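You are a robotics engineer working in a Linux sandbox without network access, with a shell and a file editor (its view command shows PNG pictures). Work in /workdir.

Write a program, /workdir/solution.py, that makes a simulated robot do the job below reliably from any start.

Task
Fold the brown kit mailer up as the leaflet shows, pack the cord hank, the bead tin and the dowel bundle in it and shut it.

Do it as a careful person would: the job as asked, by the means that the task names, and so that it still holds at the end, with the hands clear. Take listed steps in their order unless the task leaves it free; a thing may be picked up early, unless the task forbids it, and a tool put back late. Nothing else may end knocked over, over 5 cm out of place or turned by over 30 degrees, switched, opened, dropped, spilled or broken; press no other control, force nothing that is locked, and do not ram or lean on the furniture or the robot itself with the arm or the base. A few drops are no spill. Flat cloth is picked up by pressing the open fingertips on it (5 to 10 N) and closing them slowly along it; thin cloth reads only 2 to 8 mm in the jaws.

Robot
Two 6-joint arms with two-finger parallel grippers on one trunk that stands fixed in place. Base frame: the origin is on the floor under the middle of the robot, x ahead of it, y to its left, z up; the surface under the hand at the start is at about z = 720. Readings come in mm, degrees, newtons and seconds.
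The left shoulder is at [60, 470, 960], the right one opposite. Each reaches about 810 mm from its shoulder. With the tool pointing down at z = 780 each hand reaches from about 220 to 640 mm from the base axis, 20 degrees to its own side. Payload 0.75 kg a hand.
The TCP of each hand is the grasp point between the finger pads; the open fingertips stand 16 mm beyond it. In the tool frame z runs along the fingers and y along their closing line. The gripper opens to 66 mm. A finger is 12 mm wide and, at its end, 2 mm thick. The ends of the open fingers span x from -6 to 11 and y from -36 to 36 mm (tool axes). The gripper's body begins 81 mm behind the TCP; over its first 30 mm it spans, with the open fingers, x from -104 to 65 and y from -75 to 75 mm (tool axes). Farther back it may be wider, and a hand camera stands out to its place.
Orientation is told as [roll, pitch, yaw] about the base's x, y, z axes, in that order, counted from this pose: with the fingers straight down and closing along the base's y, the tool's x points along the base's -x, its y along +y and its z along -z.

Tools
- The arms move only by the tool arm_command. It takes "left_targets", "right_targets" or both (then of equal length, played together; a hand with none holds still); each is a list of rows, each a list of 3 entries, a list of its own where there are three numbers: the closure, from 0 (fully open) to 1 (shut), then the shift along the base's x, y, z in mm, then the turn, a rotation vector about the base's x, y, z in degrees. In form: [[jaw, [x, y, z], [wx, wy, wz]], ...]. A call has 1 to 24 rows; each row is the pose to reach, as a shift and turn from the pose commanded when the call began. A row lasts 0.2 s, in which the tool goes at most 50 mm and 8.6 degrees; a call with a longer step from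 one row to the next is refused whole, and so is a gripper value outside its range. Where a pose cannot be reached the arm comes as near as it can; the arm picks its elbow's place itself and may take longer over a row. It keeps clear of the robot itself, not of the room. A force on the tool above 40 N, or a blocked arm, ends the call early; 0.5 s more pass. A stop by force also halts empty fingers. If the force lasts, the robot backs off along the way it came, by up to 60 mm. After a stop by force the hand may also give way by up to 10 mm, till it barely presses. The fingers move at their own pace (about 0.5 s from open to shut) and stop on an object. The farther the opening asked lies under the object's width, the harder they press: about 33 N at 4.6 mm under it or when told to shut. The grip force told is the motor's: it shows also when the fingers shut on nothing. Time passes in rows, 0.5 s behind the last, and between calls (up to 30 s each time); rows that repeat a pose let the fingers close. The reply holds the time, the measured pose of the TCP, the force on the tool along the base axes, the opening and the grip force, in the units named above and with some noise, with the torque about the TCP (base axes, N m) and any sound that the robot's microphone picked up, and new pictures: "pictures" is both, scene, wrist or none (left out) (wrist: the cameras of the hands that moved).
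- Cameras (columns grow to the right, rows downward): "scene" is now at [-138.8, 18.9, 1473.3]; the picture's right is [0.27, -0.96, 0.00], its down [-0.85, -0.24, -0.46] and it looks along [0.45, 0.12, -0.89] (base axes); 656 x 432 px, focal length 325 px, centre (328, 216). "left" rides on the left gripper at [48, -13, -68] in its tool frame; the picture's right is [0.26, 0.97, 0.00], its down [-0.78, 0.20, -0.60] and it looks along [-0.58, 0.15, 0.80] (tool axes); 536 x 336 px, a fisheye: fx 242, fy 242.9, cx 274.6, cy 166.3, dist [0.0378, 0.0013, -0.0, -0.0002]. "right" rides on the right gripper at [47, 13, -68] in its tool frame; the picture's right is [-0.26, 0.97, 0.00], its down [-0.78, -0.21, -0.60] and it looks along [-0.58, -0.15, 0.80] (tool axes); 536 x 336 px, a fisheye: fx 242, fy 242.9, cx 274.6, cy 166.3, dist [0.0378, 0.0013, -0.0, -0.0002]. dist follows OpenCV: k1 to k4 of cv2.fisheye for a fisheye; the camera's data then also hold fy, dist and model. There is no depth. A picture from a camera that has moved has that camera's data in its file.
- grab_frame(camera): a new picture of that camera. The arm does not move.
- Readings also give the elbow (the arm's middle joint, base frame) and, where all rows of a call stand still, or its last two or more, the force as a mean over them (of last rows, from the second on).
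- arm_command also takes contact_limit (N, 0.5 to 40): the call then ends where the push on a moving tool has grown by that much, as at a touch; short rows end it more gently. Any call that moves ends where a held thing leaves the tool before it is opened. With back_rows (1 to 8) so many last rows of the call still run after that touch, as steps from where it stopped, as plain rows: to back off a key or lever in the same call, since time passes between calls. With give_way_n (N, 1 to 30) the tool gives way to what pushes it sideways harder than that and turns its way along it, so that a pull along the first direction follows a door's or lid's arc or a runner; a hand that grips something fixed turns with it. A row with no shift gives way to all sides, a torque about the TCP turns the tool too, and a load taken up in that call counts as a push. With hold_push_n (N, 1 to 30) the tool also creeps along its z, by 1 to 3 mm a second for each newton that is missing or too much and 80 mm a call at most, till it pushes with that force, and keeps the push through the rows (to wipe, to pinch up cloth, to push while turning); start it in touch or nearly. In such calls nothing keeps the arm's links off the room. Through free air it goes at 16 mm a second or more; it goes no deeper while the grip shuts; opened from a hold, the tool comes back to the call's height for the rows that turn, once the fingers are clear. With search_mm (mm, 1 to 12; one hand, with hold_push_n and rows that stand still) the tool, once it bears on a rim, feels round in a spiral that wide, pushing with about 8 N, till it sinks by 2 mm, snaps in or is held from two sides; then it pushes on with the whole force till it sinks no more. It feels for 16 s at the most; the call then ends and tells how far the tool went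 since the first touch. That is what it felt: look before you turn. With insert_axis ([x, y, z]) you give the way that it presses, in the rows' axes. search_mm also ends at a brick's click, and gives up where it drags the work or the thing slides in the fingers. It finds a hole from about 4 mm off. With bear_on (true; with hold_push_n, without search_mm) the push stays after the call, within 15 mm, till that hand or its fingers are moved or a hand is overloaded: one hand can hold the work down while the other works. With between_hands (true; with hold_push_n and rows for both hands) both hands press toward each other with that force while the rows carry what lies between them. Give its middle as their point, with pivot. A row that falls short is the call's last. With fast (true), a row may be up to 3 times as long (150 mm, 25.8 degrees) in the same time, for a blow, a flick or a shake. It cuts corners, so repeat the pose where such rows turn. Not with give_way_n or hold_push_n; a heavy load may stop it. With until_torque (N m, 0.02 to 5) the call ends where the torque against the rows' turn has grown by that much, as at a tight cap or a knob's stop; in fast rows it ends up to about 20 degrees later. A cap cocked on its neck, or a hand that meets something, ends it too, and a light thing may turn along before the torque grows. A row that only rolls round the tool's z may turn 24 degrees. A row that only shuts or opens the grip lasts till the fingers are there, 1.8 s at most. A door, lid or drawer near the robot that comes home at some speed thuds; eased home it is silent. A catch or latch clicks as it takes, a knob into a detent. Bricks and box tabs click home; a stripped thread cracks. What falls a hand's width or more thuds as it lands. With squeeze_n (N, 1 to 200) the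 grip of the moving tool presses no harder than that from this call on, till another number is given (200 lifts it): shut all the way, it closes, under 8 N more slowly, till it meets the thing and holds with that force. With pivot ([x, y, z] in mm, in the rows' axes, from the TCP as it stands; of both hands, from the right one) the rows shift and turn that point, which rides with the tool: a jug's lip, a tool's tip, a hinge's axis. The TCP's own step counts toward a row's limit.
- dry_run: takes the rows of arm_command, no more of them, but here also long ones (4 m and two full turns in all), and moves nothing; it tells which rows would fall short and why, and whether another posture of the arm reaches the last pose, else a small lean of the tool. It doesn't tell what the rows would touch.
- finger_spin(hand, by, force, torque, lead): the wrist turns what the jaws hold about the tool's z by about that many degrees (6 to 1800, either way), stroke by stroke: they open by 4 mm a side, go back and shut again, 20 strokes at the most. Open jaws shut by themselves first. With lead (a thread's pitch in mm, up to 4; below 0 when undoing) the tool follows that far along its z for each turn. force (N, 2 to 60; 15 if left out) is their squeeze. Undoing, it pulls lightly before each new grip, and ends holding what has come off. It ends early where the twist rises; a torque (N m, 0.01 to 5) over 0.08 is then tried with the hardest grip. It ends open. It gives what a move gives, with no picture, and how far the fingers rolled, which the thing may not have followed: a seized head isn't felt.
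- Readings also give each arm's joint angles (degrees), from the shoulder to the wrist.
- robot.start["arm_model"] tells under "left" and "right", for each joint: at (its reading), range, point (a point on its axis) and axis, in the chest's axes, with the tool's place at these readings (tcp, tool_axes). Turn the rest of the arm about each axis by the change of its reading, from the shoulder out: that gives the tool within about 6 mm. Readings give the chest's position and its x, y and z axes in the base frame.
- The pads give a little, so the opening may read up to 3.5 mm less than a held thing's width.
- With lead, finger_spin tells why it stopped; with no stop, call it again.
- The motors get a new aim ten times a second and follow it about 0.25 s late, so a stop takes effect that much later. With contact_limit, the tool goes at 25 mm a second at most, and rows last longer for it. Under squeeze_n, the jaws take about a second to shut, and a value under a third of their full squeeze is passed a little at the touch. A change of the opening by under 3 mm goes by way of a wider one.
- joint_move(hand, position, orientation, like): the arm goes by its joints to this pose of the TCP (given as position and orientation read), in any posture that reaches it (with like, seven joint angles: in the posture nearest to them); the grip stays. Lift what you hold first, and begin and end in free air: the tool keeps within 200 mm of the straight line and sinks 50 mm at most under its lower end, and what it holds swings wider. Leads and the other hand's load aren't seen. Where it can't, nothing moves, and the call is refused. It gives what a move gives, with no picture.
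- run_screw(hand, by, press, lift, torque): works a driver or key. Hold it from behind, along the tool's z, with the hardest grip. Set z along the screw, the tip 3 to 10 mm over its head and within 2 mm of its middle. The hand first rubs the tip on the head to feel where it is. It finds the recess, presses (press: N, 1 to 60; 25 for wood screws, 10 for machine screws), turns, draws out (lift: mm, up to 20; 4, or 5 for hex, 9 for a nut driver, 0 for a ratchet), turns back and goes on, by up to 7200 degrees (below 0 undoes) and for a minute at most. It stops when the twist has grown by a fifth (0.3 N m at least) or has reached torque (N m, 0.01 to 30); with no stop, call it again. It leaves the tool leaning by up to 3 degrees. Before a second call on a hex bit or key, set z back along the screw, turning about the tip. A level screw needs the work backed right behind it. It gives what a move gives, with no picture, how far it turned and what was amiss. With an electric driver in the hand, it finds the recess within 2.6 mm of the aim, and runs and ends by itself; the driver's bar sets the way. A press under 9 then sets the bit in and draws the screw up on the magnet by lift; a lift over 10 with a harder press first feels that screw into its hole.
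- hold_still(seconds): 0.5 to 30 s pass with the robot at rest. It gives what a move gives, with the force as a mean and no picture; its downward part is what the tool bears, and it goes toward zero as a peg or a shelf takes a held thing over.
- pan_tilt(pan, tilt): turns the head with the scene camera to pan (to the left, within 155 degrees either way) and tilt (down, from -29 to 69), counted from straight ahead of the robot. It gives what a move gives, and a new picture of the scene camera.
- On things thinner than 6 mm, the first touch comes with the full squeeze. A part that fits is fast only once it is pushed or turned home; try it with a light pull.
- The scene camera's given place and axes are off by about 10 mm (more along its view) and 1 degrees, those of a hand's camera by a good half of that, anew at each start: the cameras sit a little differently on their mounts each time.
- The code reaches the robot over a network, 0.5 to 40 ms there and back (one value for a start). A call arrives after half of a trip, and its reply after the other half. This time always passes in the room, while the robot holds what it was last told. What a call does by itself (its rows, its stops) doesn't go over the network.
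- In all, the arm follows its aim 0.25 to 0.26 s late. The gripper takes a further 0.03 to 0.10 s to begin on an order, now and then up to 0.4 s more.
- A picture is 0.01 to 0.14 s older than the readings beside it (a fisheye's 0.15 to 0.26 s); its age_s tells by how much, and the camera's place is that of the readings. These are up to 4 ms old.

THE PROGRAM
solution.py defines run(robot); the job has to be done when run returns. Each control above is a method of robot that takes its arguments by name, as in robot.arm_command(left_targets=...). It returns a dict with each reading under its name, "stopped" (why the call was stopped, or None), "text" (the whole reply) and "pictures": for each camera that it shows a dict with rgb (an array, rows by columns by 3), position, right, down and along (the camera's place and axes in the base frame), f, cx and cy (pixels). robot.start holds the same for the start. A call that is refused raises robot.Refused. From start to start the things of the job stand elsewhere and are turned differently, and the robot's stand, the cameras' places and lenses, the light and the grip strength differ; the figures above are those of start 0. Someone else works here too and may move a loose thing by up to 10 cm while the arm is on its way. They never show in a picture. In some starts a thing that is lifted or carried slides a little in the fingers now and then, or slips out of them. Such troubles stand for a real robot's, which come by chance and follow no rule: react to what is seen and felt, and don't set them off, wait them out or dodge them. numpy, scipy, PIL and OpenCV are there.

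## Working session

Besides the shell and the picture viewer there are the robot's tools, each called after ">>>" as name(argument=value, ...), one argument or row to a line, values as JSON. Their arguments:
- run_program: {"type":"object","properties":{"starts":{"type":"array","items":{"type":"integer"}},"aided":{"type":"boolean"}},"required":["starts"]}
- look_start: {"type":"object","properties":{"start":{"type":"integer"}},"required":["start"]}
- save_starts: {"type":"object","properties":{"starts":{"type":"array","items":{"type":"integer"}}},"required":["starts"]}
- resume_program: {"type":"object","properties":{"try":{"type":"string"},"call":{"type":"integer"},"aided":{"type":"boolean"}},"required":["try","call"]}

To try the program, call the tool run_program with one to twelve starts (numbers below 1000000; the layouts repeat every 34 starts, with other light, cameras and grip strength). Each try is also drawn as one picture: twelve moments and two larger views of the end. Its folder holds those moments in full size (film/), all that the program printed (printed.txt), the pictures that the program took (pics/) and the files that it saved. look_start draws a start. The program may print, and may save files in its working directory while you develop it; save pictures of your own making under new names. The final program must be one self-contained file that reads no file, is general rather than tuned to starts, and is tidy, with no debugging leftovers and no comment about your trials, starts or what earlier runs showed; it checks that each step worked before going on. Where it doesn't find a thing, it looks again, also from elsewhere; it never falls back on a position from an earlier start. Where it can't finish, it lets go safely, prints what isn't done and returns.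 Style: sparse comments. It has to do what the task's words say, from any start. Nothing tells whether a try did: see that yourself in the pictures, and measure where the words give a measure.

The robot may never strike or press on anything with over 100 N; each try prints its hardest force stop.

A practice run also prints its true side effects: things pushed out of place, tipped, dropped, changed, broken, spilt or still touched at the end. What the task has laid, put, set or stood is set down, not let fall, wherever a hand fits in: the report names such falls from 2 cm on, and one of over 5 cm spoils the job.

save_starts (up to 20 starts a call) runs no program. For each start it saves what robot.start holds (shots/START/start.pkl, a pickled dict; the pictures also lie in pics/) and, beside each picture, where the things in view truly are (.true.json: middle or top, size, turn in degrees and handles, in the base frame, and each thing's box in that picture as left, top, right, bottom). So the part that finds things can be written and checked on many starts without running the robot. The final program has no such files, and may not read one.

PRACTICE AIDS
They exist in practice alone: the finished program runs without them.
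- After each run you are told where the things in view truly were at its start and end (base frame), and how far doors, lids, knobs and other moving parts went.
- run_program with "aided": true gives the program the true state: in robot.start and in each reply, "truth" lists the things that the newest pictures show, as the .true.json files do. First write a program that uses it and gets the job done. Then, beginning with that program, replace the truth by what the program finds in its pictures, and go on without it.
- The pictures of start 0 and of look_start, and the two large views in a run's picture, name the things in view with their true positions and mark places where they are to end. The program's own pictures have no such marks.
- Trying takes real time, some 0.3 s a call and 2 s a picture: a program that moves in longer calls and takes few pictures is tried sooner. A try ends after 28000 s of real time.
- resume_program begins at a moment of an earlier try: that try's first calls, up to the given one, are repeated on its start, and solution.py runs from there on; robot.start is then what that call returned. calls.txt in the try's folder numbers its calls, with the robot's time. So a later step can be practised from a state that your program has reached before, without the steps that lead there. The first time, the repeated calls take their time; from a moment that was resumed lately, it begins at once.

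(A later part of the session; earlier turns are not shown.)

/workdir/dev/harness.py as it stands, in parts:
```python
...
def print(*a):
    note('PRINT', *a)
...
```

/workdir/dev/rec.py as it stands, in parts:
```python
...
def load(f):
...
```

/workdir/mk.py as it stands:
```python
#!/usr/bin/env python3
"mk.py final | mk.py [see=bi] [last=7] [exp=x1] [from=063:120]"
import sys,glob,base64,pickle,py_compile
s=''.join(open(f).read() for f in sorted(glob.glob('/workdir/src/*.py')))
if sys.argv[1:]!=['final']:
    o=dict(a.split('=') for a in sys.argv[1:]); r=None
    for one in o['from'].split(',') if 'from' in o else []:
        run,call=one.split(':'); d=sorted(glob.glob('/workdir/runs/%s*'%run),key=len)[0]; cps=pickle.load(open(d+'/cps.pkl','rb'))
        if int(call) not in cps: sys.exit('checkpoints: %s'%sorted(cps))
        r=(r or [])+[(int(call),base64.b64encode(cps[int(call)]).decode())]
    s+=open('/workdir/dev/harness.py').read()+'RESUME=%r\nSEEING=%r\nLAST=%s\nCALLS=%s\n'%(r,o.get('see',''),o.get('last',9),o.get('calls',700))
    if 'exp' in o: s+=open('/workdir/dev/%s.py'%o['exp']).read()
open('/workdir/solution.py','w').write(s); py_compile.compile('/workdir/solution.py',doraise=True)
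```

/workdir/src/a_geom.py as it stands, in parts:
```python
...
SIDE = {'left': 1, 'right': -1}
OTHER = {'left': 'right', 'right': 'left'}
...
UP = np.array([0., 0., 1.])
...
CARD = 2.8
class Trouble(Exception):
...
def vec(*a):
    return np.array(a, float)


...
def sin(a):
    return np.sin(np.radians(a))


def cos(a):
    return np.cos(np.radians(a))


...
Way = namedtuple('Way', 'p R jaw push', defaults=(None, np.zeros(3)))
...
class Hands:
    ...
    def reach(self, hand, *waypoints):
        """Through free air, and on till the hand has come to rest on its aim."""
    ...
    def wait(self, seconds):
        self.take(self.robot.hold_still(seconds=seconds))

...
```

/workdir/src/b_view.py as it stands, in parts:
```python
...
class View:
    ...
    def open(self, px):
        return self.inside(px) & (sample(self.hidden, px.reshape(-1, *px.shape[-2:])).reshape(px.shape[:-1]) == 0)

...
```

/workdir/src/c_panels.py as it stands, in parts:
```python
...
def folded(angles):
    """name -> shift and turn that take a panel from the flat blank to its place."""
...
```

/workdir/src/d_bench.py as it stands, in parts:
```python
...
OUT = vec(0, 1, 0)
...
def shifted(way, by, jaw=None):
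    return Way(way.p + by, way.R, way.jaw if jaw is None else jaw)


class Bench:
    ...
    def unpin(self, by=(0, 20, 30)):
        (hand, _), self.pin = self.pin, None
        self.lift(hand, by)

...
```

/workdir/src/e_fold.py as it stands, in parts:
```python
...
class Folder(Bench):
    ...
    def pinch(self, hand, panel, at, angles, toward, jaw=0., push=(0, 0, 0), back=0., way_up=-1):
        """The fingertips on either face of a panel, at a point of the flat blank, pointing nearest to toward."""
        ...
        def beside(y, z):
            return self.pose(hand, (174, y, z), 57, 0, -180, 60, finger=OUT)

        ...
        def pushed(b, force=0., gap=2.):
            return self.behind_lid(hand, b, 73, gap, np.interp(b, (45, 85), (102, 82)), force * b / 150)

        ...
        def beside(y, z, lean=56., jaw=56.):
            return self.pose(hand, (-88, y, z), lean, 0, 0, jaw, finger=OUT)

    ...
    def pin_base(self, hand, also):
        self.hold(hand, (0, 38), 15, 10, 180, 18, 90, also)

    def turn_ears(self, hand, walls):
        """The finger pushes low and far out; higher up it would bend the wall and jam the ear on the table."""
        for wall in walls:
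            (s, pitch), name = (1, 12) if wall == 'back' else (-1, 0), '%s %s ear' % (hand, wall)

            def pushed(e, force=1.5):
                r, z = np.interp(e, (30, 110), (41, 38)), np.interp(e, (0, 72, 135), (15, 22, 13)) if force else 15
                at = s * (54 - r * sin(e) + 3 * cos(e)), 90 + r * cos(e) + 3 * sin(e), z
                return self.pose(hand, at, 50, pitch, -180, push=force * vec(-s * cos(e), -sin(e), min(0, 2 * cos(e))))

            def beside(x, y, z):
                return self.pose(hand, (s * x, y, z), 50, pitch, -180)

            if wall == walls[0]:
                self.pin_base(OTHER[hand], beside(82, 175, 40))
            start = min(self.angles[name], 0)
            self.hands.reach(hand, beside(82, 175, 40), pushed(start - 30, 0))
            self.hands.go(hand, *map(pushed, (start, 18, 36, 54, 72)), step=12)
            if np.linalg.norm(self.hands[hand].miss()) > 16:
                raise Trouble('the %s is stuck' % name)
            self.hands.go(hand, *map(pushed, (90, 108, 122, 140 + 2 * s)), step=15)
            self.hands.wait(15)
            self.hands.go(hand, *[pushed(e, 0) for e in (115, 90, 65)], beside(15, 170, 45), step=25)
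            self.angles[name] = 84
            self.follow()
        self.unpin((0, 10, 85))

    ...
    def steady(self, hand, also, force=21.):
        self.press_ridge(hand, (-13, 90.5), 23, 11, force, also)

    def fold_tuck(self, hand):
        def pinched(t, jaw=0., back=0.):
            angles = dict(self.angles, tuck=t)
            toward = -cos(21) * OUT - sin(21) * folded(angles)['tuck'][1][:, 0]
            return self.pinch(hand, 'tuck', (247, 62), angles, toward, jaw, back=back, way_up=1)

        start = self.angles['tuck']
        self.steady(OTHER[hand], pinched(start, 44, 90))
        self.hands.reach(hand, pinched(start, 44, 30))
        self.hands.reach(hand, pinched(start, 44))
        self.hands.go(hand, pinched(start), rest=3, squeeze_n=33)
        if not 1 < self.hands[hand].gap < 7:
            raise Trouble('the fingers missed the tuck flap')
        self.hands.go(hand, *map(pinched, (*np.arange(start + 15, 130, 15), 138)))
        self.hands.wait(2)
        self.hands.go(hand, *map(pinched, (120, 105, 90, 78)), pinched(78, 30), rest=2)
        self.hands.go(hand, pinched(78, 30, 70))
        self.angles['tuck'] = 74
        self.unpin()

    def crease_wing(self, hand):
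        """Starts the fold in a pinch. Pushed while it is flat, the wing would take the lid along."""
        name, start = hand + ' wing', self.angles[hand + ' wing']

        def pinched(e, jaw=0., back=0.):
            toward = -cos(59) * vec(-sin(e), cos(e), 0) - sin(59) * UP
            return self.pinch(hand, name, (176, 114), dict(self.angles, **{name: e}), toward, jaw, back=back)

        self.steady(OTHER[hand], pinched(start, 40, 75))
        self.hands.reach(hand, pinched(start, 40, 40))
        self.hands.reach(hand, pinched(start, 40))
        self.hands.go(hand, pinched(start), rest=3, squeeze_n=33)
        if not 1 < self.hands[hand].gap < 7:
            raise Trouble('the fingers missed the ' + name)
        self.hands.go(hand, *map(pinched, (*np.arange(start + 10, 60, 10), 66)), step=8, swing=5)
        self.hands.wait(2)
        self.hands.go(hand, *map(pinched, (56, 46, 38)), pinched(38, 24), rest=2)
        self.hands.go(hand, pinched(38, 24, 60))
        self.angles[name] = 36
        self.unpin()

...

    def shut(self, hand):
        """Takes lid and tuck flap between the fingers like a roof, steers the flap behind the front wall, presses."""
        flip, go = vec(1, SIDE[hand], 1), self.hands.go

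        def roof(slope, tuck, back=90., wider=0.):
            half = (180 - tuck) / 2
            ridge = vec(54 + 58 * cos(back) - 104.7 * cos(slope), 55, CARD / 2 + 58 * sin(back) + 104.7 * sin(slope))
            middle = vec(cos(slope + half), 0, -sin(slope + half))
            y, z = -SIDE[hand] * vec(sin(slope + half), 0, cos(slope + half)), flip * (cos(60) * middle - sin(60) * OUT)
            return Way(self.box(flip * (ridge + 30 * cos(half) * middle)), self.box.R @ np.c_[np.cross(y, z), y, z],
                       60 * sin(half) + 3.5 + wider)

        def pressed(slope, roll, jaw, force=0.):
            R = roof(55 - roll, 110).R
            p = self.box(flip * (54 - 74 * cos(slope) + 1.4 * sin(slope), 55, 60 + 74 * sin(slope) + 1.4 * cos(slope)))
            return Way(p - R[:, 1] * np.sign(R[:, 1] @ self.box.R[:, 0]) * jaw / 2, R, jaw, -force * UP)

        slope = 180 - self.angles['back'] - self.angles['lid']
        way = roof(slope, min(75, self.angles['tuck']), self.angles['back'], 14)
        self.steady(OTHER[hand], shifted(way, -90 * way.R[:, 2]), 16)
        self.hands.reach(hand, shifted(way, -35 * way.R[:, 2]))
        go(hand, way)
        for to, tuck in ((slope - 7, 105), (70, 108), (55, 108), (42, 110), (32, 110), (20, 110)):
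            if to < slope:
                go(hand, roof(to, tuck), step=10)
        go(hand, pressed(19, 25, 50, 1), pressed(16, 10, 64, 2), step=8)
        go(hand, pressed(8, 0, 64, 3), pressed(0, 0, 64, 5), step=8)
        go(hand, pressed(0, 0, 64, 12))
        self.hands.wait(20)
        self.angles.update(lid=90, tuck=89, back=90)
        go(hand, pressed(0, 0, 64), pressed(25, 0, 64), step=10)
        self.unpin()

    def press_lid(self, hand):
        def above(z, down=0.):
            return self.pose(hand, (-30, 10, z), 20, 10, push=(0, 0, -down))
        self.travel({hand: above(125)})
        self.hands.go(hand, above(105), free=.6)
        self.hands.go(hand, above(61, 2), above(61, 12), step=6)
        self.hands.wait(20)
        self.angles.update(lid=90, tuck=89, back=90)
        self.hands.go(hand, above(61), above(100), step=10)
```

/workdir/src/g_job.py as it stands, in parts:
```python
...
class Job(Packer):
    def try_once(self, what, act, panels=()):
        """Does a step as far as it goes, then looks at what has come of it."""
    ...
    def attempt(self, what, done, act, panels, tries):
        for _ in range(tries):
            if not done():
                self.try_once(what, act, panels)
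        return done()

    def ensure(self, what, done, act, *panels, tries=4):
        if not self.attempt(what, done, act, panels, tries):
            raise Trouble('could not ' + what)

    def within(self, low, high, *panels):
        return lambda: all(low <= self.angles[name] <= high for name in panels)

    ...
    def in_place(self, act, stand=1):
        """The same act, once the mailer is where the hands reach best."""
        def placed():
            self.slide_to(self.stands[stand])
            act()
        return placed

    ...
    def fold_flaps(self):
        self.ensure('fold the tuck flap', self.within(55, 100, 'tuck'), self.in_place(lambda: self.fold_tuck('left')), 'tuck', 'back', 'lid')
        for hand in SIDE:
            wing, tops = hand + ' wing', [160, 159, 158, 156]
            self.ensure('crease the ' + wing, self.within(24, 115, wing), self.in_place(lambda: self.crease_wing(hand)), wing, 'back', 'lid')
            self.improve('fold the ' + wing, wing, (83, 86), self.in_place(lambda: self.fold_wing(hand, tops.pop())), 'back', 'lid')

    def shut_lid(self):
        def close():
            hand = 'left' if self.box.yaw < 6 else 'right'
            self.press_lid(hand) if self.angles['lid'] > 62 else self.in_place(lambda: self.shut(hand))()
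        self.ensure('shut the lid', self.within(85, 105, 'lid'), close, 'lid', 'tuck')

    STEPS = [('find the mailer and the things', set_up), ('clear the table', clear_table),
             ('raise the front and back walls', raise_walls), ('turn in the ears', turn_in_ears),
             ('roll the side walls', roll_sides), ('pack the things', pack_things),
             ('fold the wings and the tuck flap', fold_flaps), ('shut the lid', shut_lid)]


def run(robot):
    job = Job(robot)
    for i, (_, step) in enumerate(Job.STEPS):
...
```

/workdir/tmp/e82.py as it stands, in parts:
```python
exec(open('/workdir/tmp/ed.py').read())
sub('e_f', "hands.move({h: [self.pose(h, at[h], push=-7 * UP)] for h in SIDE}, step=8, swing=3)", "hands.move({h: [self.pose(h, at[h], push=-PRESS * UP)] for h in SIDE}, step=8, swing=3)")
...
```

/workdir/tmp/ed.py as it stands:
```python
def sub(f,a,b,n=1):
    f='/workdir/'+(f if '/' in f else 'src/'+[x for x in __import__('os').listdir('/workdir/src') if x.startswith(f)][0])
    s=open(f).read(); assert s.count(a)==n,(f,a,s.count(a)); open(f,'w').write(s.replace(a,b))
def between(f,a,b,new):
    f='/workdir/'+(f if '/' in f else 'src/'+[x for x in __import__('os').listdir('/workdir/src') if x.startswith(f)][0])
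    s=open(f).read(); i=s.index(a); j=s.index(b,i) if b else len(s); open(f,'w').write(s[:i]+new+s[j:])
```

```bash
cd /workdir && python3 dev/lg.py 082_start14 193 201 'B|lBE' | cut -c1-200; python3 dev/lg.py 082_start16 184 192 'B|lBE' | cut -c1-200; python3 dev/lg.py 082_start20 215 224 'B|lBE' | cut -c1-200; python3 - <<'E'
import pickle,glob,numpy as np
np.set_printoptions(precision=1,suppress=True,linewidth=200)
for d in sorted(glob.glob('/workdir/runs/082*')):
  last={}
  out=[]
  for e in pickle.load(open(d+'/log.pkl','rb')):
    if not e['joints']: continue
    for h,j in e['joints'].items():
        n=np.linalg.norm(j['drift'])
        if n>6.5 and last.get(h,0)<=6.5: out.append('%d %s %s %s'%(e['n'],h[0],[w for w in e['where'] if not w.startswith('reach')][0],j['drift']))
        last[h]=n
  print(d[-8:],' | '.join(out))
E
```

```text
193 travel:1004 L(-5 135 119.5)e(-87 -40 79)f(-4 3 3)g0 R(-26 -82 120.9)e(-26 -44 31)f(-7 -7 3)g0 box 399 13 721 2/0 lBE=-8
194 travel:1004 L(82 176 39.0)e(0 1 -1)f(-5 1 5)g0 R(0 -37 90.3)e(0 1 0)f(-6 -5 3)g0 box 399 13 721 2/0 B=75 lBE=-8
195 hold:1011 R(-2 -38 11.3)e(-2 0 1)f(-6 -7 4)g0 box 399 13 721 2/0 B=75 lBE=-8
196 hold:1012 R(0 -37 3.6)e(0 1 1)f(4 3 28)g0 box 399 13 721 2/0 B=75 lBE=-8
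197 turn_ears:1371 L(94 132 17.9)e(12 12 3)f(-3 7 8)g0 box 399 13 721 2/0 B=75 lBE=-16
198 turn_ears:1371 L(96 132 17.2)e(14 12 2)f(4 3 4)g0 box 399 13 721 2/0 B=73 lBE=-16
199 turn_ears:1371 L(96 133 16.4)e(14 13 1)f(9 4 -4)g0 box 399 13 721 2/0 B=72 lBE=-15
200 turn_ears:1372 L(8 95 18.0)e(-9 -10 -4)f(2 1 -7)g0 box 399 13 721 2/0 B=85 lBE=87
201 turn_ears:1375 L(21 57 7.1)e(-7 -5 -6)f(-5 5 5)g0 box 399 13 721 2/0 B=84 lBE=142
184 travel:1004 L(-7 134 118.1)e(-89 -41 78)f(-7 5 4)g0 R(-23 -82 116.4)e(-23 -44 26)f(-8 -6 2)g0 box 399 -21 721 2/0 lBE=-6
185 travel:1004 L(81 174 39.9)e(-1 -1 -0)f(-6 3 4)g0 R(-1 -38 89.0)e(-1 0 -1)f(-7 -7 2)g0 box 399 -21 721 2/0 B=74 lBE=-6
186 hold:1011 R(-2 -38 9.2)e(-2 -0 -1)f(-6 -5 4)g0 box 399 -21 721 2/0 B=74 lBE=-6
187 hold:1012 R(-1 -38 2.3)e(-1 0 -1)f(1 0 30)g0 box 399 -21 721 2/0 B=74 lBE=-6
188 turn_ears:1371 L(91 134 16.7)e(12 11 2)f(-4 8 8)g0 box 399 -21 721 2/0 B=73 lBE=-8
189 turn_ears:1371 L(92 134 15.5)e(14 11 1)f(8 0 -3)g0 box 399 -21 721 2/0 B=73 lBE=-10
190 turn_ears:1371 L(92 134 15.6)e(13 11 1)f(9 2 -8)g0 box 399 -21 721 2/0 B=73 lBE=-9
191 turn_ears:1372 L(7 95 18.8)e(-10 -10 -3)f(-1 3 -7)g0 box 399 -21 721 2/0 B=84 lBE=88
192 turn_ears:1375 L(21 57 9.8)e(-7 -5 -3)f(-6 7 4)g0 box 399 -21 721 2/0 B=83 lBE=141
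215 travel:1004 L(-6 134 119.6)e(-88 -41 80)f(-3 2 3)g0 R(-23 -86 118.9)e(-23 -48 29)f(-7 -6 1)g0 box 396 -27 721 3/0 lBE=-3
216 travel:1004 L(83 176 38.5)e(1 1 -1)f(-5 4 5)g0 R(-1 -38 88.5)e(-1 0 -2)f(-7 -6 2)g0 box 396 -27 721 3/0 B=67 lBE=-3
217 hold:1011 R(-0 -37 11.6)e(-0 1 2)f(-5 -5 3)g0 box 396 -27 721 3/0 B=67 lBE=-3
218 hold:1012 R(0 -38 2.8)e(0 -0 -0)f(2 2 22)g0 box 396 -27 721 3/0 B=67 lBE=-3
219 turn_ears:1371 L(92 139 16.6)e(14 15 2)f(-3 9 8)g0 box 396 -27 721 3/0 B=68 lBE=-6
220 turn_ears:1371 L(93 139 16.4)e(15 15 1)f(5 6 -1)g0 box 396 -27 721 3/0 B=68 lBE=-7
221 turn_ears:1371 L(93 139 15.9)e(16 15 1)f(8 4 -6)g0 box 396 -27 721 3/0 B=68 lBE=-8
222 turn_ears:1372 L(8 94 20.4)e(-10 -11 -2)f(2 0 -6)g0 box 396 -27 721 3/0 B=83 lBE=92
223 turn_ears:1375 L(13 51 8.8)e(-15 -10 -4)f(-7 4 6)g0 box 396 -27 721 3/0 B=87 lBE=128
224 turn_ears:1376 L(14 50 7.9)e(-14 -11 -5)f(-5 3 5)g0 R(0 -38 2.7)e(0 -0 -0)f(0 0 24)g0 box 397 -27 721 3/0 B=89 lBE=130
2_start1 151 r turn_ears:1371 [-5.2  6.2  0.4] | 174 l turn_ears:1371 [-5.3 -6.3  1.2]
_start13 
_start14 199 l turn_ears:1371 [-5.5 -5.4 -1.5] | 384 l take:1679 [ 3.7  0.7 -6.3] | 433 l crease_wing:1522 [ 3.3 -1.  -5.8]
_start16 167 r turn_ears:1371 [-5.3  4.7  0.2] | 190 l turn_ears:1371 [-5.6 -5.5  2.3] | 208 l turn_ears:1372 [ 5.  -1.1  4.5] | 221 l square_walls:1343 [ 4.9 -0.2  4.5]
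_start17 480 l shut:1570 [ 1.7 -0.7  6.7]
_start18 158 r turn_ears:1371 [-5.   6.   1.8]
_start19 168 r turn_ears:1371 [-4.8  6.4  3.1] | 191 l turn_ears:1371 [-5.4 -6.  -2.1] | 307 r hold:1012 [3.5 2.9 4.8] | 385 r put:1692 [1.2 3.6 5.8]
_start20 185 r turn_ears:1371 [-5.4  6.2  0.2] | 221 l turn_ears:1371 [-5.1 -5.9  1.3] | 256 l square_walls:1343 [ 4.   2.2 -4.9]
```

```bash
cd /workdir && cat > tmp/e83.py <<'E'
exec(open('/workdir/tmp/ed.py').read())
sub('e_f', """            if wall == walls[0]:
                self.pin_base(OTHER[hand], beside(82, 175, 40))
            start = min(self.angles[name], 0)
            self.hands.reach(hand, beside(82, 175, 40), pushed(start - 30, 0))
""", """            start, out = min(self.angles[name], 0), 4 + 45 * cos(self.angles[wall]) if wall == 'back' else 0
            if wall == walls[0]:
                self.pin_base(OTHER[hand], beside(77 + out, 166, 40))
            self.hands.reach(hand, beside(77 + out, 166, 40))
            self.hands.go(hand, shifted(pushed(start - 30, 0), out * self.box.R[:, 0]), step=20)
""")
between('e_f', '    def fold_tuck(self, hand):', '    def crease_wing', '''    def fold_tuck(self, hand):
        """Folds the flap well short of square: its spring against the front wall is what keeps the lid down.
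        A lid that hangs over the box is first drawn back by it."""
        start, lid = self.angles['tuck'], self.angles['lid']

        def pinched(t, jaw=0., back=0., lid=lid if lid < 15 else 0):
            angles = dict(self.angles, tuck=t, lid=lid)
            toward = -cos(21) * OUT - sin(21) * folded(angles)['tuck'][1][:, 0]
            return self.pinch(hand, 'tuck', (247, 62), angles, toward, jaw, back=back, way_up=1)

        self.steady(OTHER[hand], pinched(start, 44, 90, lid))
        self.hands.reach(hand, pinched(start, 44, 30, lid))
        self.hands.reach(hand, pinched(start, 44, lid=lid))
        self.hands.go(hand, pinched(start, lid=lid), rest=3, squeeze_n=33)
        if not 1 < self.hands[hand].gap < 7:
            raise Trouble('the fingers missed the tuck flap')
        if lid >= 15:
            self.hands.go(hand, *[pinched(start, lid=a) for a in (*np.arange(lid - 12, -10, -12), -14)], step=15, rest=8)
            self.angles['lid'] = 5
        self.hands.go(hand, *map(pinched, (*np.arange(start + 15, 110, 15), 117)))
        self.hands.wait(2)
        self.hands.go(hand, *map(pinched, (100, 85, 66)), pinched(66, 30), rest=2)
        self.hands.go(hand, pinched(66, 30, 70))
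        self.angles['tuck'] = 62
        self.unpin()

''')
between('e_f', '    def shut(self, hand):', '    def press_lid', '''    def shut(self, hand):
        """Takes lid and tuck flap between the fingers like a roof, steers the flap behind the front wall, presses."""
        flip, go = vec(1, SIDE[hand], 1), self.hands.go

        def roof(slope, tuck, rafter=33., back=90., wider=0.):
            half = (180 - tuck) / 2
            ridge = vec(54 + 58 * cos(back) - 104.7 * cos(slope), 55, CARD / 2 + 58 * sin(back) + 104.7 * sin(slope))
            middle = vec(cos(slope + half), 0, -sin(slope + half))
            y, z = -SIDE[hand] * vec(sin(slope + half), 0, cos(slope + half)), flip * (cos(60) * middle - sin(60) * OUT)
            return Way(self.box(flip * (ridge + (rafter * cos(half) - 4) * middle)), self.box.R @ np.c_[np.cross(y, z), y, z],
                       min(66, 2 * rafter * sin(half) + CARD * cos(half) + wider))

        def pressed(slope, roll, jaw, force=0.):
            R = roof(55 - roll, 110).R
            p = self.box(flip * (54 - 74 * cos(slope) + 1.4 * sin(slope), 55, 60 + 74 * sin(slope) + 1.4 * cos(slope)))
            return Way(p - R[:, 1] * np.sign(R[:, 1] @ self.box.R[:, 0]) * jaw / 2, R, jaw, -force * UP)

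        slope = 180 - self.angles['back'] - self.angles['lid']
        way = roof(slope, self.angles['tuck'], 31, self.angles['back'], 14)
        self.steady(OTHER[hand], shifted(way, -90 * way.R[:, 2]), 16)
        self.hands.reach(hand, shifted(way, -35 * way.R[:, 2]))
        go(hand, way)
        go(hand, roof(slope - 7, 100, 31, 87), step=10)
        for to in (70, 55, 42, 32, 20):
            go(hand, roof(to, 110), step=10, free=.3)
        go(hand, pressed(16, 20, 42, 1), pressed(10, 5, 56, 2), step=8)
        go(hand, pressed(5, 0, 64, 3), pressed(0, 0, 64, 5), step=8)
        go(hand, pressed(0, 0, 64, 12))
        self.hands.wait(20)
        self.angles.update(lid=90, tuck=89, back=90)
        go(hand, pressed(0, 0, 64), pressed(25, 0, 64), step=10)
        self.unpin()

''')
between('g_j', '    def shut_lid(self):', '    STEPS', '''    def shut_lid(self):
        def close():
            hand = 'left' if self.box.yaw < 6 else 'right'
            if self.angles['lid'] > 68:
                return self.press_lid(hand)
            if self.angles['lid'] > 18:
                self.try_once('open the lid again', self.in_place(lambda: self.fold_tuck('left')), ('lid', 'tuck', 'back'))
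                self.fold_flaps()
            self.in_place(lambda: self.shut(hand))()

        self.attempt('shut the lid', self.within(89, 105, 'lid'), close, ('lid', 'tuck'), 3)
        self.ensure('shut the lid', self.within(86, 105, 'lid'), close, 'lid', 'tuck', tries=2)

''')
sub('g_j', "self.within(55, 100, 'tuck')", "self.within(48, 100, 'tuck')")
E
python3 tmp/e83.py && ./mk.py && python3 dev/dry.py 0 1 3 2>&1 | tail -12; sed -n 1,209p src/c_see.py
```

```text
0 348 calls 915 s cpu 9: park dowe [ 355 -247    6]>[ 360 -290    0]; park cord [363 245 143]>[360 320   0]; roll_over hands 15; put hands 16
1 328 calls 905 s cpu 7: roll_over hands 15; put hands 16
3 337 calls 905 s cpu 8: park dowe [ 378 -204 -136]>[ 380 -290    0]; roll_over hands 15; put hands 16


# ---------------------------------------------------------------- the mailer in pictures

NAMES = list(PANELS)


def panel_edges(length=17.):
    """Short pieces of all outlines (panel, middle, half length, outward direction), and the outlines as half planes."""
    pieces, bounds = [], np.zeros((len(NAMES), 10, 3), np.float32)
    for k, name in enumerate(NAMES):
        corners = PANELS[name][3]
        for i, (a, b) in enumerate(zip(corners, np.roll(corners, -1, 0))):
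            out = unit(np.cross(b - a, UP))
            out *= np.sign(out @ (a - corners.mean(0)))
            bounds[k, i] = *out[:2], -out @ a
            n = int(round(np.linalg.norm(b - a) / length))
            pieces += [(k, a + (b - a) * (j + .5) / n, (b - a) / n / 2, out) for j in range(n)]
    return [np.array(column) for column in zip(*pieces)], bounds


(EDGE_PANEL, EDGE_AT, EDGE_HALF, EDGE_OUT), BOUNDS = panel_edges()
Edges = namedtuple('Edges', 'index face px along normal alone weight scale')


class Shape:
    """The mailer at a place and with its panels at given angles."""

    def __init__(self, box, angles):
        self.box, self.angles = box, angles
        p, R = map(np.array, zip(*folded(angles).values()))
        self.p, self.R = box(p), box.R @ R

    def turned(self, vectors, index=slice(None)):
        return np.einsum('nij,nj->ni', self.R[EDGE_PANEL[index]], vectors)

    def points(self, index=slice(None), face=0.):
        return self.p[EDGE_PANEL[index]] + self.turned(EDGE_AT[index] + np.outer(face, UP), index)

    def hits(self, eye, points):
        """For each panel and point, how far behind the point the line of sight meets the panel."""
        start = np.float32(np.einsum('kji,kj->ki', self.R, eye - self.p))[:, :, None]
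        rays = np.float32(self.R.transpose(0, 2, 1)) @ np.float32(points - eye).T
        share = (CARD / 2 - start[:, 2]) / (rays[:, 2] + 1e-9)
        flat = start + share[:, None] * rays
        flat[:, 2] = 1
        return np.where(((BOUNDS @ flat).max(1) <= 0) & (share > 0), (share - 1) * np.linalg.norm(points - eye, axis=1), np.inf)

    def edges(self, view):
        """The pieces of outline that should show in a view. alone: no card lies behind them."""
        at, half, normal = self.points(), self.turned(EDGE_HALF), self.R[EDGE_PANEL, :, 2]
        aside = unit(np.cross(at - view.p, half))
        aside *= np.where((aside * self.turned(EDGE_OUT)).sum(1) < 0, -1, 1)[:, None]
        face = CARD / 2 * np.clip(4 * (aside * normal).sum(1), -1, 1)
        at = at + face[:, None] * normal
        px, along, across = view.project(np.array([at, at + half, at + aside]))
        along, across = along - px, across - px
        n = unit(along[:, ::-1] * (1, -1) + 1e-9)
        scale, rows = (across * n).sum(1), np.arange(len(at))
        before, beside = np.split(self.hits(view.p, np.vstack([at, at + 3.5 * aside])), 2, 1)
        before[EDGE_PANEL, rows] = np.inf
        next_to = beside.argmin(0)
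        gap = beside[next_to, rows]
        flush = (np.abs(gap) < 9) & (np.abs((self.R[next_to, :, 2] * normal).sum(1)) > .94)
        size = np.hypot(*along.T)
        ok = (before.min(0) > -2.5) & ~flush & (gap > -12) & (size > 1) & view.open(px)
        return Edges(rows[ok], face[ok], px[ok], along[ok], (n * np.sign(scale)[:, None])[ok], np.isinf(gap)[ok],
                     np.sqrt(np.minimum(size, 12) / 10)[ok], np.abs(scale)[ok])


def evidence(view, edges, slack):
    """How well each edge shows within about slack mm of its place, and how many pixels off."""
    width = np.maximum(slack * edges.scale, 1.)[:, None]
    stride = max(1., np.median(width) / 2) if len(width) else 1.
    s = np.arange(-7, 8) * stride
    px = edges.px[:, None, None] + s[:, None, None] * edges.normal[:, None, None] + vec(-.7, 0, .7)[:, None] * edges.along[:, None, None]
    line = sample(view.tones, px.reshape(len(px), -1, 2)).reshape(len(px), len(s), 3, 2).mean(2)
    fall = line[:, :-2] - line[:, 2:]
    strength = np.where(edges.alone[:, None], fall[..., 0] / .09, np.abs(fall[..., 1]) / .16)
    near = np.exp(-.5 * (s[1:-1] / width) ** 2)
    k, i = np.clip((np.tanh(strength) * near).argmax(1), 1, len(s) - 4), np.arange(len(px))
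    k = np.clip(k + np.array([strength[i, k - 1], strength[i, k], strength[i, k + 1]]).argmax(0) - 1, 1, len(s) - 4)
    a, b, c = strength[i, k - 1], strength[i, k], strength[i, k + 1]
    off = s[k + 1] + stride * np.clip(.5 * (a - c) / np.minimum(a - 2 * b + c, -1e-6), -1, 1)
    return (np.tanh(strength) * near).max(1), off


def agreement(views, shape, slack):
    total = 0.
    for view in views:
        edges = shape.edges(view)
        if len(edges.px):
            total += (edges.weight * (evidence(view, edges, slack)[0] - .4) * np.where(edges.alone, 1, .8)).sum()
    return total


def outline_share(views, shape):
    found = []
    for view in views:
        edges = shape.edges(view)
        found += list(evidence(view, edges, 2.5)[0][edges.alone] > .5) if len(edges.px) else []
    return np.sum(found) / max(len(found), 30)


def slide_shape(views, shape, reach, twist, pace):
    """The place near by where the outline lies best along the border of what looks like card."""
    shifts, yaws = np.arange(-reach, reach + 1, pace), np.arange(-twist, twist + .1, pace / 2.5)
    grid = np.array([(x, y, 0) for x in shifts for y in shifts])
    score = np.zeros((len(yaws), len(grid)))
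    for view in views:
        edges = shape.edges(view)
        edges = Edges(*(column[edges.alone] for column in edges))
        if len(edges.px):
            local, inward = shape.box.local(shape.points(edges.index)), (pace * edges.scale + 1)[:, None] * edges.normal
            warmth = cv2.GaussianBlur(view.tones[..., 0], (0, 0), pace * np.median(edges.scale) / 2)
            for i, yaw in enumerate(yaws):
                px = view.project(Frame(*shape.box.values() + (0, 0, yaw))(local) + grid[:, None])
                fall = np.tanh((sample(warmth, px - inward) - sample(warmth, px + inward)) / .14)
                score[i] += np.where(view.open(px), fall, .3) @ edges.weight
    i, j = np.unravel_index(score.argmax(), score.shape)
    return Shape(Frame(*shape.box.values() + (*grid[j, :2], yaws[i])), shape.angles)


def refine_shape(views, shape, spread, slacks):
    """Fits place and angles to the edges; each camera may give a little."""
    start = np.r_[shape.box.values(), [shape.angles[n] for n in NAMES], np.zeros(6 * len(views))]
    spread = np.r_[100, 100, 50, [spread[n] for n in NAMES], np.tile([.25, .25, .25, .8, .8, .8], len(views))]
    cut, poses = 3 + len(NAMES), [v.true_pose for v in views]
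    x = np.r_[start[:cut], np.concatenate([v.give for v in views])]

    def parts(x):
        return Shape(Frame(*x[:3]), dict(zip(NAMES, x[3:cut]))), [(p + g[3:], turn(g[:3]) @ R) for (p, R), g in zip(poses, x[cut:].reshape(-1, 6))]

    for slack in slacks:
        found = []
        for view in views:
            edges = shape.edges(view)
            worth, off = evidence(view, edges, slack) if len(edges.px) else (np.zeros(0),) * 2
            weight = edges.weight * np.clip(2 * worth - .5, 0, 1) * np.where(edges.alone, 1, .5)
            found.append((edges, edges.px + off[:, None] * edges.normal, weight, np.maximum(slack * edges.scale / 2.2, .5)))

        def misses(x):
            shape, cameras = parts(x)
            return np.concatenate([((view.project(shape.points(e.index, e.face), pose) - px) * e.normal).sum(1) / width
                                   for view, pose, (e, px, _, width) in zip(views, cameras, found)])

        miss, weight = misses(x), np.concatenate([f[2] for f in found])
        slope = np.array([misses(x + step) - miss for step in np.eye(len(x)) * .02]).T / .02
        step = np.zeros(len(x))
        for _ in range(5):
            trust = .5 * weight / (1 + (miss + slope @ step) ** 2)
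            step = -np.linalg.solve(slope.T * trust @ slope + np.diag(spread ** -2.), slope.T @ (trust * miss) + (x - start) / spread ** 2)
        x = x + step
        shape, cameras = parts(x)
        for view, pose, give in zip(views, cameras, x[cut:].reshape(-1, 6)):
            (view.p, view.R), view.give = pose, give
    return shape


def bends(name, angles):
    """The angles that a panel may have, with those of the panels that fold with it."""
    hand, _, part = name.partition(' ')
    if part == 'outer':
        return [{name: a, hand + ' top': min(.7 * b, b / 2 + 16, 90), hand + ' inner': b - min(.7 * b, b / 2 + 16, 90)}
                for a in (0, 8, *range(20, 91, 7)) for b in (range(0, 50, 5) if a < 15 else range(10, 181, 10))]
    if name == 'lid' and angles['tuck'] > 50:
        return [{name: a, 'tuck': t} for a in range(-14, 93, 2) for t in {76, 76 if a < 40 else min(110, 177 - a)}]
    low, high, pace = {'front': (0, 92, 4), 'back': (0, 92, 2), 'lid': (-14, 92, 2), 'tuck': (-4, 112, 4)}.get(name, (-20, 112, 4))
    return [{name: a} for a in range(low, high + 1, pace)]


def surprise(angles, expected):
    return sum(min(1., abs(a - expected[name]) / 25) for name, a in angles.items())


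def bend_shape(views, shape, names, expected, reluctance):
    """Tries each of the named panels at all its angles."""
    for name in [n for n in NAMES if n in names and n.split()[-1] not in ('base', 'top', 'inner')]:
        def worth(change):
            return agreement(views, Shape(shape.box, dict(shape.angles, **change)), 3.5) - reluctance * surprise(change, expected)
        options = bends(name, shape.angles)
        shape = Shape(shape.box, dict(shape.angles, **max([{n: shape.angles[n] for n in options[0]}] + options, key=worth)))
    return shape


def fit_shape(views, shape, names, expected, reluctance):
    """From a guess to the nearest shape that fits: (its worth, the shape)."""
    for view in views:
        (view.p, view.R), view.give = view.true_pose, np.zeros(6)
    shape = refine_shape(views, shape, dict.fromkeys(NAMES, 1.), (6, 4))
    spread = {name: 12. if name in names else 4. for name in NAMES}
    for slacks in ((5, 3.5), (3.5, 2.5, 2.5)):
        shape = refine_shape(views, bend_shape(views, shape, names, expected, reluctance), spread, slacks)
    shape.share = outline_share(views, shape)
    return agreement(views, shape, 2.5) - surprise(shape.angles, expected), shape


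def find_shape(views, box, guesses, changed):
    """guesses: sets of angles, the likeliest first. Looks farther afield while the outline fits badly."""
    def best_of(shapes, names, reluctance):
        return max(fits + [fit_shape(views, shape, names, guesses[0], reluctance) for shape in shapes], key=lambda fit: fit[0])

    fits = []
    fits = [best_of([slide_shape(views, Shape(box, angles), 24, 6.4, 4) for angles in guesses], changed, 1.5)]
    if fits[0][1].share < .72:
        fits = [best_of([slide_shape(views, slide_shape(views, Shape(box, angles), 130, 32, 10), 12, 4.8, 4) for angles in guesses], changed, 1.5)]
    if fits[0][1].share < .85:
        fits = [best_of([fits[0][1]], NAMES, 4)]
    return fits[0][1]
```

```bash
cd /workdir && cat > tmp/e84.py <<'E'
exec(open('/workdir/tmp/ed.py').read())
sub('c_see', "for t in {76, 76 if a < 40 else min(110, 177 - a)}]", "for t in {62, angles['tuck'] if a < 40 else min(110, 177 - a)}]")
E
python3 tmp/e84.py && ./mk.py
```

```text
(no output)
```

>>> run_program(
  starts=[21,22,24,25,26,27,28,29,31,33],
  aided=true,
)

```text
start 21: the program ran to its end; ended at 1238 s after 501 calls; force stops 0; side effects: none; picture: runs/083_start21/film.png
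truly, at the start (base frame, mm): brown kit mailer middle [315.0, -25.0, 721.0], turned -100.0 degrees; cord hank middle [464.0, 184.0, 730.0], turned 1.0 degrees; brown kit mailer inside top [319.0, -26.0, 723.0], turned -100.0 degrees; bead tin middle [563.0, 276.0, 730.0], turned 22.0 degrees; dowel bundle middle [330.0, -298.0, 728.0], turned -32.0 degrees; brown kit mailer right back ear middle [377.0, -151.0, 721.0], turned to 0.0 degrees (shut 90.0, open 0.0); brown kit mailer right wall top middle [289.0, -178.0, 721.0], turned to 0.0 degrees (shut 90.0, open 0.0); brown kit mailer right outer wall middle [295.0, -146.0, 721.0], turned to -0.0 degrees (shut 90.0, open 0.0); brown kit mailer right inner wall middle [284.0, -209.0, 721.0], turned to 0.0 degrees (shut 90.0, open 0.0); brown kit mailer right lid wing middle [460.0, -155.0, 721.0], turned to 0.0 degrees (shut 90.0, open 0.0); brown kit mailer back wall middle [397.0, -39.0, 721.0], turned to -0.0 degrees (shut 90.0, open 0.0); brown kit mailer right front ear middle [216.0, -123.0, 721.0], turned to -0.0 degrees (shut 90.0, open 0.0); brown kit mailer lid middle [477.0, -53.0, 721.0], turned to -0.0 degrees (shut 90.0, open 0.0); brown kit mailer left inner wall middle [347.0, 159.0, 721.0], turned to 0.0 degrees (shut 90.0, open 0.0); yellow cord peg middle [327.0, 367.0, 730.0], turned -90.0 degrees; brown kit mailer left wall top middle [341.0, 128.0, 721.0], turned to 0.0 degrees (shut 90.0, open 0.0)
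truly, at the end (base frame, mm): brown kit mailer left wall top middle [386.0, 66.0, 779.0], turned to 92.5 degrees (shut 90.0, open 0.0); brown kit mailer right wall top middle [390.0, -114.0, 780.0], turned to 88.3 degrees (shut 90.0, open 0.0); brown kit mailer left front ear middle [353.0, 66.0, 751.0], turned to 89.4 degrees (shut 90.0, open 0.0); brown kit mailer right front ear middle [357.0, -115.0, 751.0], turned to 89.6 degrees (shut 90.0, open 0.0); brown kit mailer left outer wall middle [386.0, 70.0, 751.0], turned to 89.5 degrees (shut 90.0, open 0.0); brown kit mailer left lid wing middle [387.0, 55.0, 756.0], turned to 98.5 degrees (shut 90.0, open 0.0); brown kit mailer left inner wall middle [386.0, 63.0, 751.0], turned to 86.8 degrees (shut 90.0, open 0.0); brown kit mailer right outer wall middle [390.0, -117.0, 751.0], turned to 89.5 degrees (shut 90.0, open 0.0); brown kit mailer right lid wing middle [390.0, -103.0, 756.0], turned to 97.8 degrees (shut 90.0, open 0.0); brown kit mailer right inner wall middle [390.0, -110.0, 751.0], turned to 91.0 degrees (shut 90.0, open 0.0); brown kit mailer lid middle [388.0, -24.0, 777.0], turned to 91.2 degrees (shut 90.0, open 0.0); brown kit mailer front wall middle [331.0, -25.0, 750.0], turned to 84.4 degrees (shut 90.0, open 0.0); brown kit mailer tuck flap middle [336.0, -25.0, 749.0], turned to 88.2 degrees (shut 90.0, open 0.0); brown kit mailer back wall middle [441.0, -23.0, 751.0], turned to 91.3 degrees (shut 90.0, open 0.0); yellow cord peg middle [327.0, 367.0, 730.0], turned -90.0 degrees; yellow swag cord middle [239.0, 435.0, 724.0]
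truly, parts that move: brown kit mailer right back ear turns from 90 (shut) to 0 (open) degrees: 0 at the start, -18.2 to 142.8 on the way, 89.5 at the end; brown kit mailer right wall top turns from 90 (shut) to 0 (open) degrees: 0 at the start, -1.1 to 97.3 on the way, 88.3 at the end; brown kit mailer right outer wall turns from 90 (shut) to 0 (open) degrees: -0 at the start, -1.9 to 90.7 on the way, 89.5 at the end; brown kit mailer right inner wall turns from 90 (shut) to 0 (open) degrees: 0 at the start, 0 to 109.5 on the way, 91 at the end; brown kit mailer right lid wing turns from 90 (shut) to 0 (open) degrees: 0 at the start, -18.9 to 164.6 on the way, 97.8 at the end; brown kit mailer back wall turns from 90 (shut) to 0 (open) degrees: -0 at the start, -0 to 97.1 on the way, 91.3 at the end; brown kit mailer right front ear turns from 90 (shut) to 0 (open) degrees: -0 at the start, -19.8 to 154.7 on the way, 89.6 at the end; brown kit mailer lid turns from 90 (shut) to 0 (open) degrees: -0 at the start, -3.9 to 91.2 on the way, 91.2 at the end

start 22: the program ran to its end; ended at 1142 s after 467 calls; force stops 0; side effects: none; picture: runs/083_start22/film.png
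truly, at the start (base frame, mm): brown kit mailer middle [255.0, 64.0, 721.0], turned -98.0 degrees; cord hank middle [516.0, 271.0, 730.0], turned 108.0 degrees; brown kit mailer inside top [259.0, 63.0, 723.0], turned -98.0 degrees; bead tin middle [438.0, 381.0, 730.0], turned 69.0 degrees; dowel bundle middle [486.0, -170.0, 728.0], turned 23.0 degrees; brown kit mailer right back ear middle [320.0, -60.0, 721.0], turned to 0.0 degrees (shut 90.0, open 0.0); brown kit mailer right lid wing middle [404.0, -61.0, 721.0], turned to 0.0 degrees (shut 90.0, open 0.0); brown kit mailer back wall middle [338.0, 52.0, 721.0], turned to -0.0 degrees (shut 90.0, open 0.0); brown kit mailer lid middle [418.0, 41.0, 721.0], turned to -0.0 degrees (shut 90.0, open 0.0); brown kit mailer right outer wall middle [238.0, -57.0, 721.0], turned to -0.0 degrees (shut 90.0, open 0.0); brown kit mailer right wall top middle [233.0, -89.0, 721.0], turned to 0.0 degrees (shut 90.0, open 0.0); brown kit mailer right inner wall middle [229.0, -121.0, 721.0], turned to 0.0 degrees (shut 90.0, open 0.0); brown kit mailer tuck flap middle [495.0, 30.0, 721.0], turned to -0.0 degrees (shut 90.0, open 0.0); brown kit mailer right front ear middle [158.0, -37.0, 721.0], turned to -0.0 degrees (shut 90.0, open 0.0); brown kit mailer left lid wing middle [433.0, 143.0, 721.0], turned to 0.0 degrees (shut 90.0, open 0.0); brown kit mailer left back ear middle [352.0, 165.0, 721.0], turned to 0.0 degrees (shut 90.0, open 0.0)
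truly, at the end (base frame, mm): brown kit mailer left wall top middle [391.0, 89.0, 779.0], turned to 91.8 degrees (shut 90.0, open 0.0); brown kit mailer right wall top middle [398.0, -92.0, 780.0], turned to 86.9 degrees (shut 90.0, open 0.0); brown kit mailer left front ear middle [358.0, 87.0, 751.0], turned to 89.4 degrees (shut 90.0, open 0.0); brown kit mailer right front ear middle [365.0, -93.0, 751.0], turned to 89.4 degrees (shut 90.0, open 0.0); brown kit mailer left outer wall middle [391.0, 92.0, 751.0], turned to 89.5 degrees (shut 90.0, open 0.0); brown kit mailer left lid wing middle [392.0, 78.0, 756.0], turned to 97.6 degrees (shut 90.0, open 0.0); brown kit mailer left inner wall middle [391.0, 85.0, 751.0], turned to 87.5 degrees (shut 90.0, open 0.0); brown kit mailer right outer wall middle [398.0, -95.0, 751.0], turned to 89.5 degrees (shut 90.0, open 0.0); brown kit mailer right lid wing middle [398.0, -80.0, 756.0], turned to 98.5 degrees (shut 90.0, open 0.0); brown kit mailer right inner wall middle [398.0, -88.0, 751.0], turned to 92.4 degrees (shut 90.0, open 0.0); brown kit mailer lid middle [395.0, -1.0, 777.0], turned to 91.2 degrees (shut 90.0, open 0.0); brown kit mailer front wall middle [338.0, -4.0, 750.0], turned to 84.4 degrees (shut 90.0, open 0.0); brown kit mailer tuck flap middle [343.0, -3.0, 749.0], turned to 88.2 degrees (shut 90.0, open 0.0); brown kit mailer back wall middle [448.0, 1.0, 751.0], turned to 91.3 degrees (shut 90.0, open 0.0); yellow cord peg middle [327.0, 467.0, 730.0], turned -90.0 degrees; mailer leaflet middle [708.0, 76.0, 838.0], turned -90.0 degrees
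truly, parts that move: brown kit mailer right back ear turns from 90 (shut) to 0 (open) degrees: 0 at the start, -14.6 to 146 on the way, 89.5 at the end; brown kit mailer right lid wing turns from 90 (shut) to 0 (open) degrees: 0 at the start, -17.8 to 166.1 on the way, 98.5 at the end; brown kit mailer back wall turns from 90 (shut) to 0 (open) degrees: -0 at the start, -0 to 92.2 on the way, 91.3 at the end; brown kit mailer lid turns from 90 (shut) to 0 (open) degrees: -0 at the start, -6 to 91.2 on the way, 91.2 at the end; brown kit mailer right outer wall turns from 90 (shut) to 0 (open) degrees: -0 at the start, -0.1 to 90.5 on the way, 89.5 at the end; brown kit mailer right wall top turns from 90 (shut) to 0 (open) degrees: 0 at the start, -0.6 to 96.8 on the way, 86.9 at the end; brown kit mailer right inner wall turns from 90 (shut) to 0 (open) degrees: 0 at the start, 0 to 108.6 on the way, 92.4 at the end; brown kit mailer tuck flap turns from 90 (shut) to 0 (open) degrees: -0 at the start, -2.2 to 116.4 on the way, 88.2 at the end

start 24: the program ran to its end; ended at 1105 s after 445 calls; force stops 0; side effects: none; picture: runs/083_start24/film.png
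truly, at the start (base frame, mm): brown kit mailer middle [319.0, -47.0, 721.0], turned -97.0 degrees; cord hank middle [490.0, 165.0, 730.0], turned -179.0 degrees; brown kit mailer inside top [323.0, -47.0, 723.0], turned -97.0 degrees; bead tin middle [565.0, 242.0, 730.0], turned -82.0 degrees; dowel bundle middle [395.0, -361.0, 728.0], turned -21.0 degrees; brown kit mailer left inner wall middle [342.0, 138.0, 721.0], turned to 0.0 degrees (shut 90.0, open 0.0); brown kit mailer left wall top middle [338.0, 107.0, 721.0], turned to 0.0 degrees (shut 90.0, open 0.0); brown kit mailer left outer wall middle [334.0, 75.0, 721.0], turned to -0.0 degrees (shut 90.0, open 0.0); brown kit mailer left back ear middle [414.0, 56.0, 721.0], turned to 0.0 degrees (shut 90.0, open 0.0); brown kit mailer right outer wall middle [304.0, -169.0, 721.0], turned to -0.0 degrees (shut 90.0, open 0.0); brown kit mailer right back ear middle [386.0, -170.0, 721.0], turned to 0.0 degrees (shut 90.0, open 0.0); brown kit mailer right wall top middle [300.0, -201.0, 721.0], turned to 0.0 degrees (shut 90.0, open 0.0); brown kit mailer right front ear middle [224.0, -150.0, 721.0], turned to -0.0 degrees (shut 90.0, open 0.0); brown kit mailer right inner wall middle [296.0, -232.0, 721.0], turned to 0.0 degrees (shut 90.0, open 0.0); brown kit mailer left front ear middle [252.0, 76.0, 721.0], turned to -0.0 degrees (shut 90.0, open 0.0); brown kit mailer back wall middle [402.0, -57.0, 721.0], turned to -0.0 degrees (shut 90.0, open 0.0)
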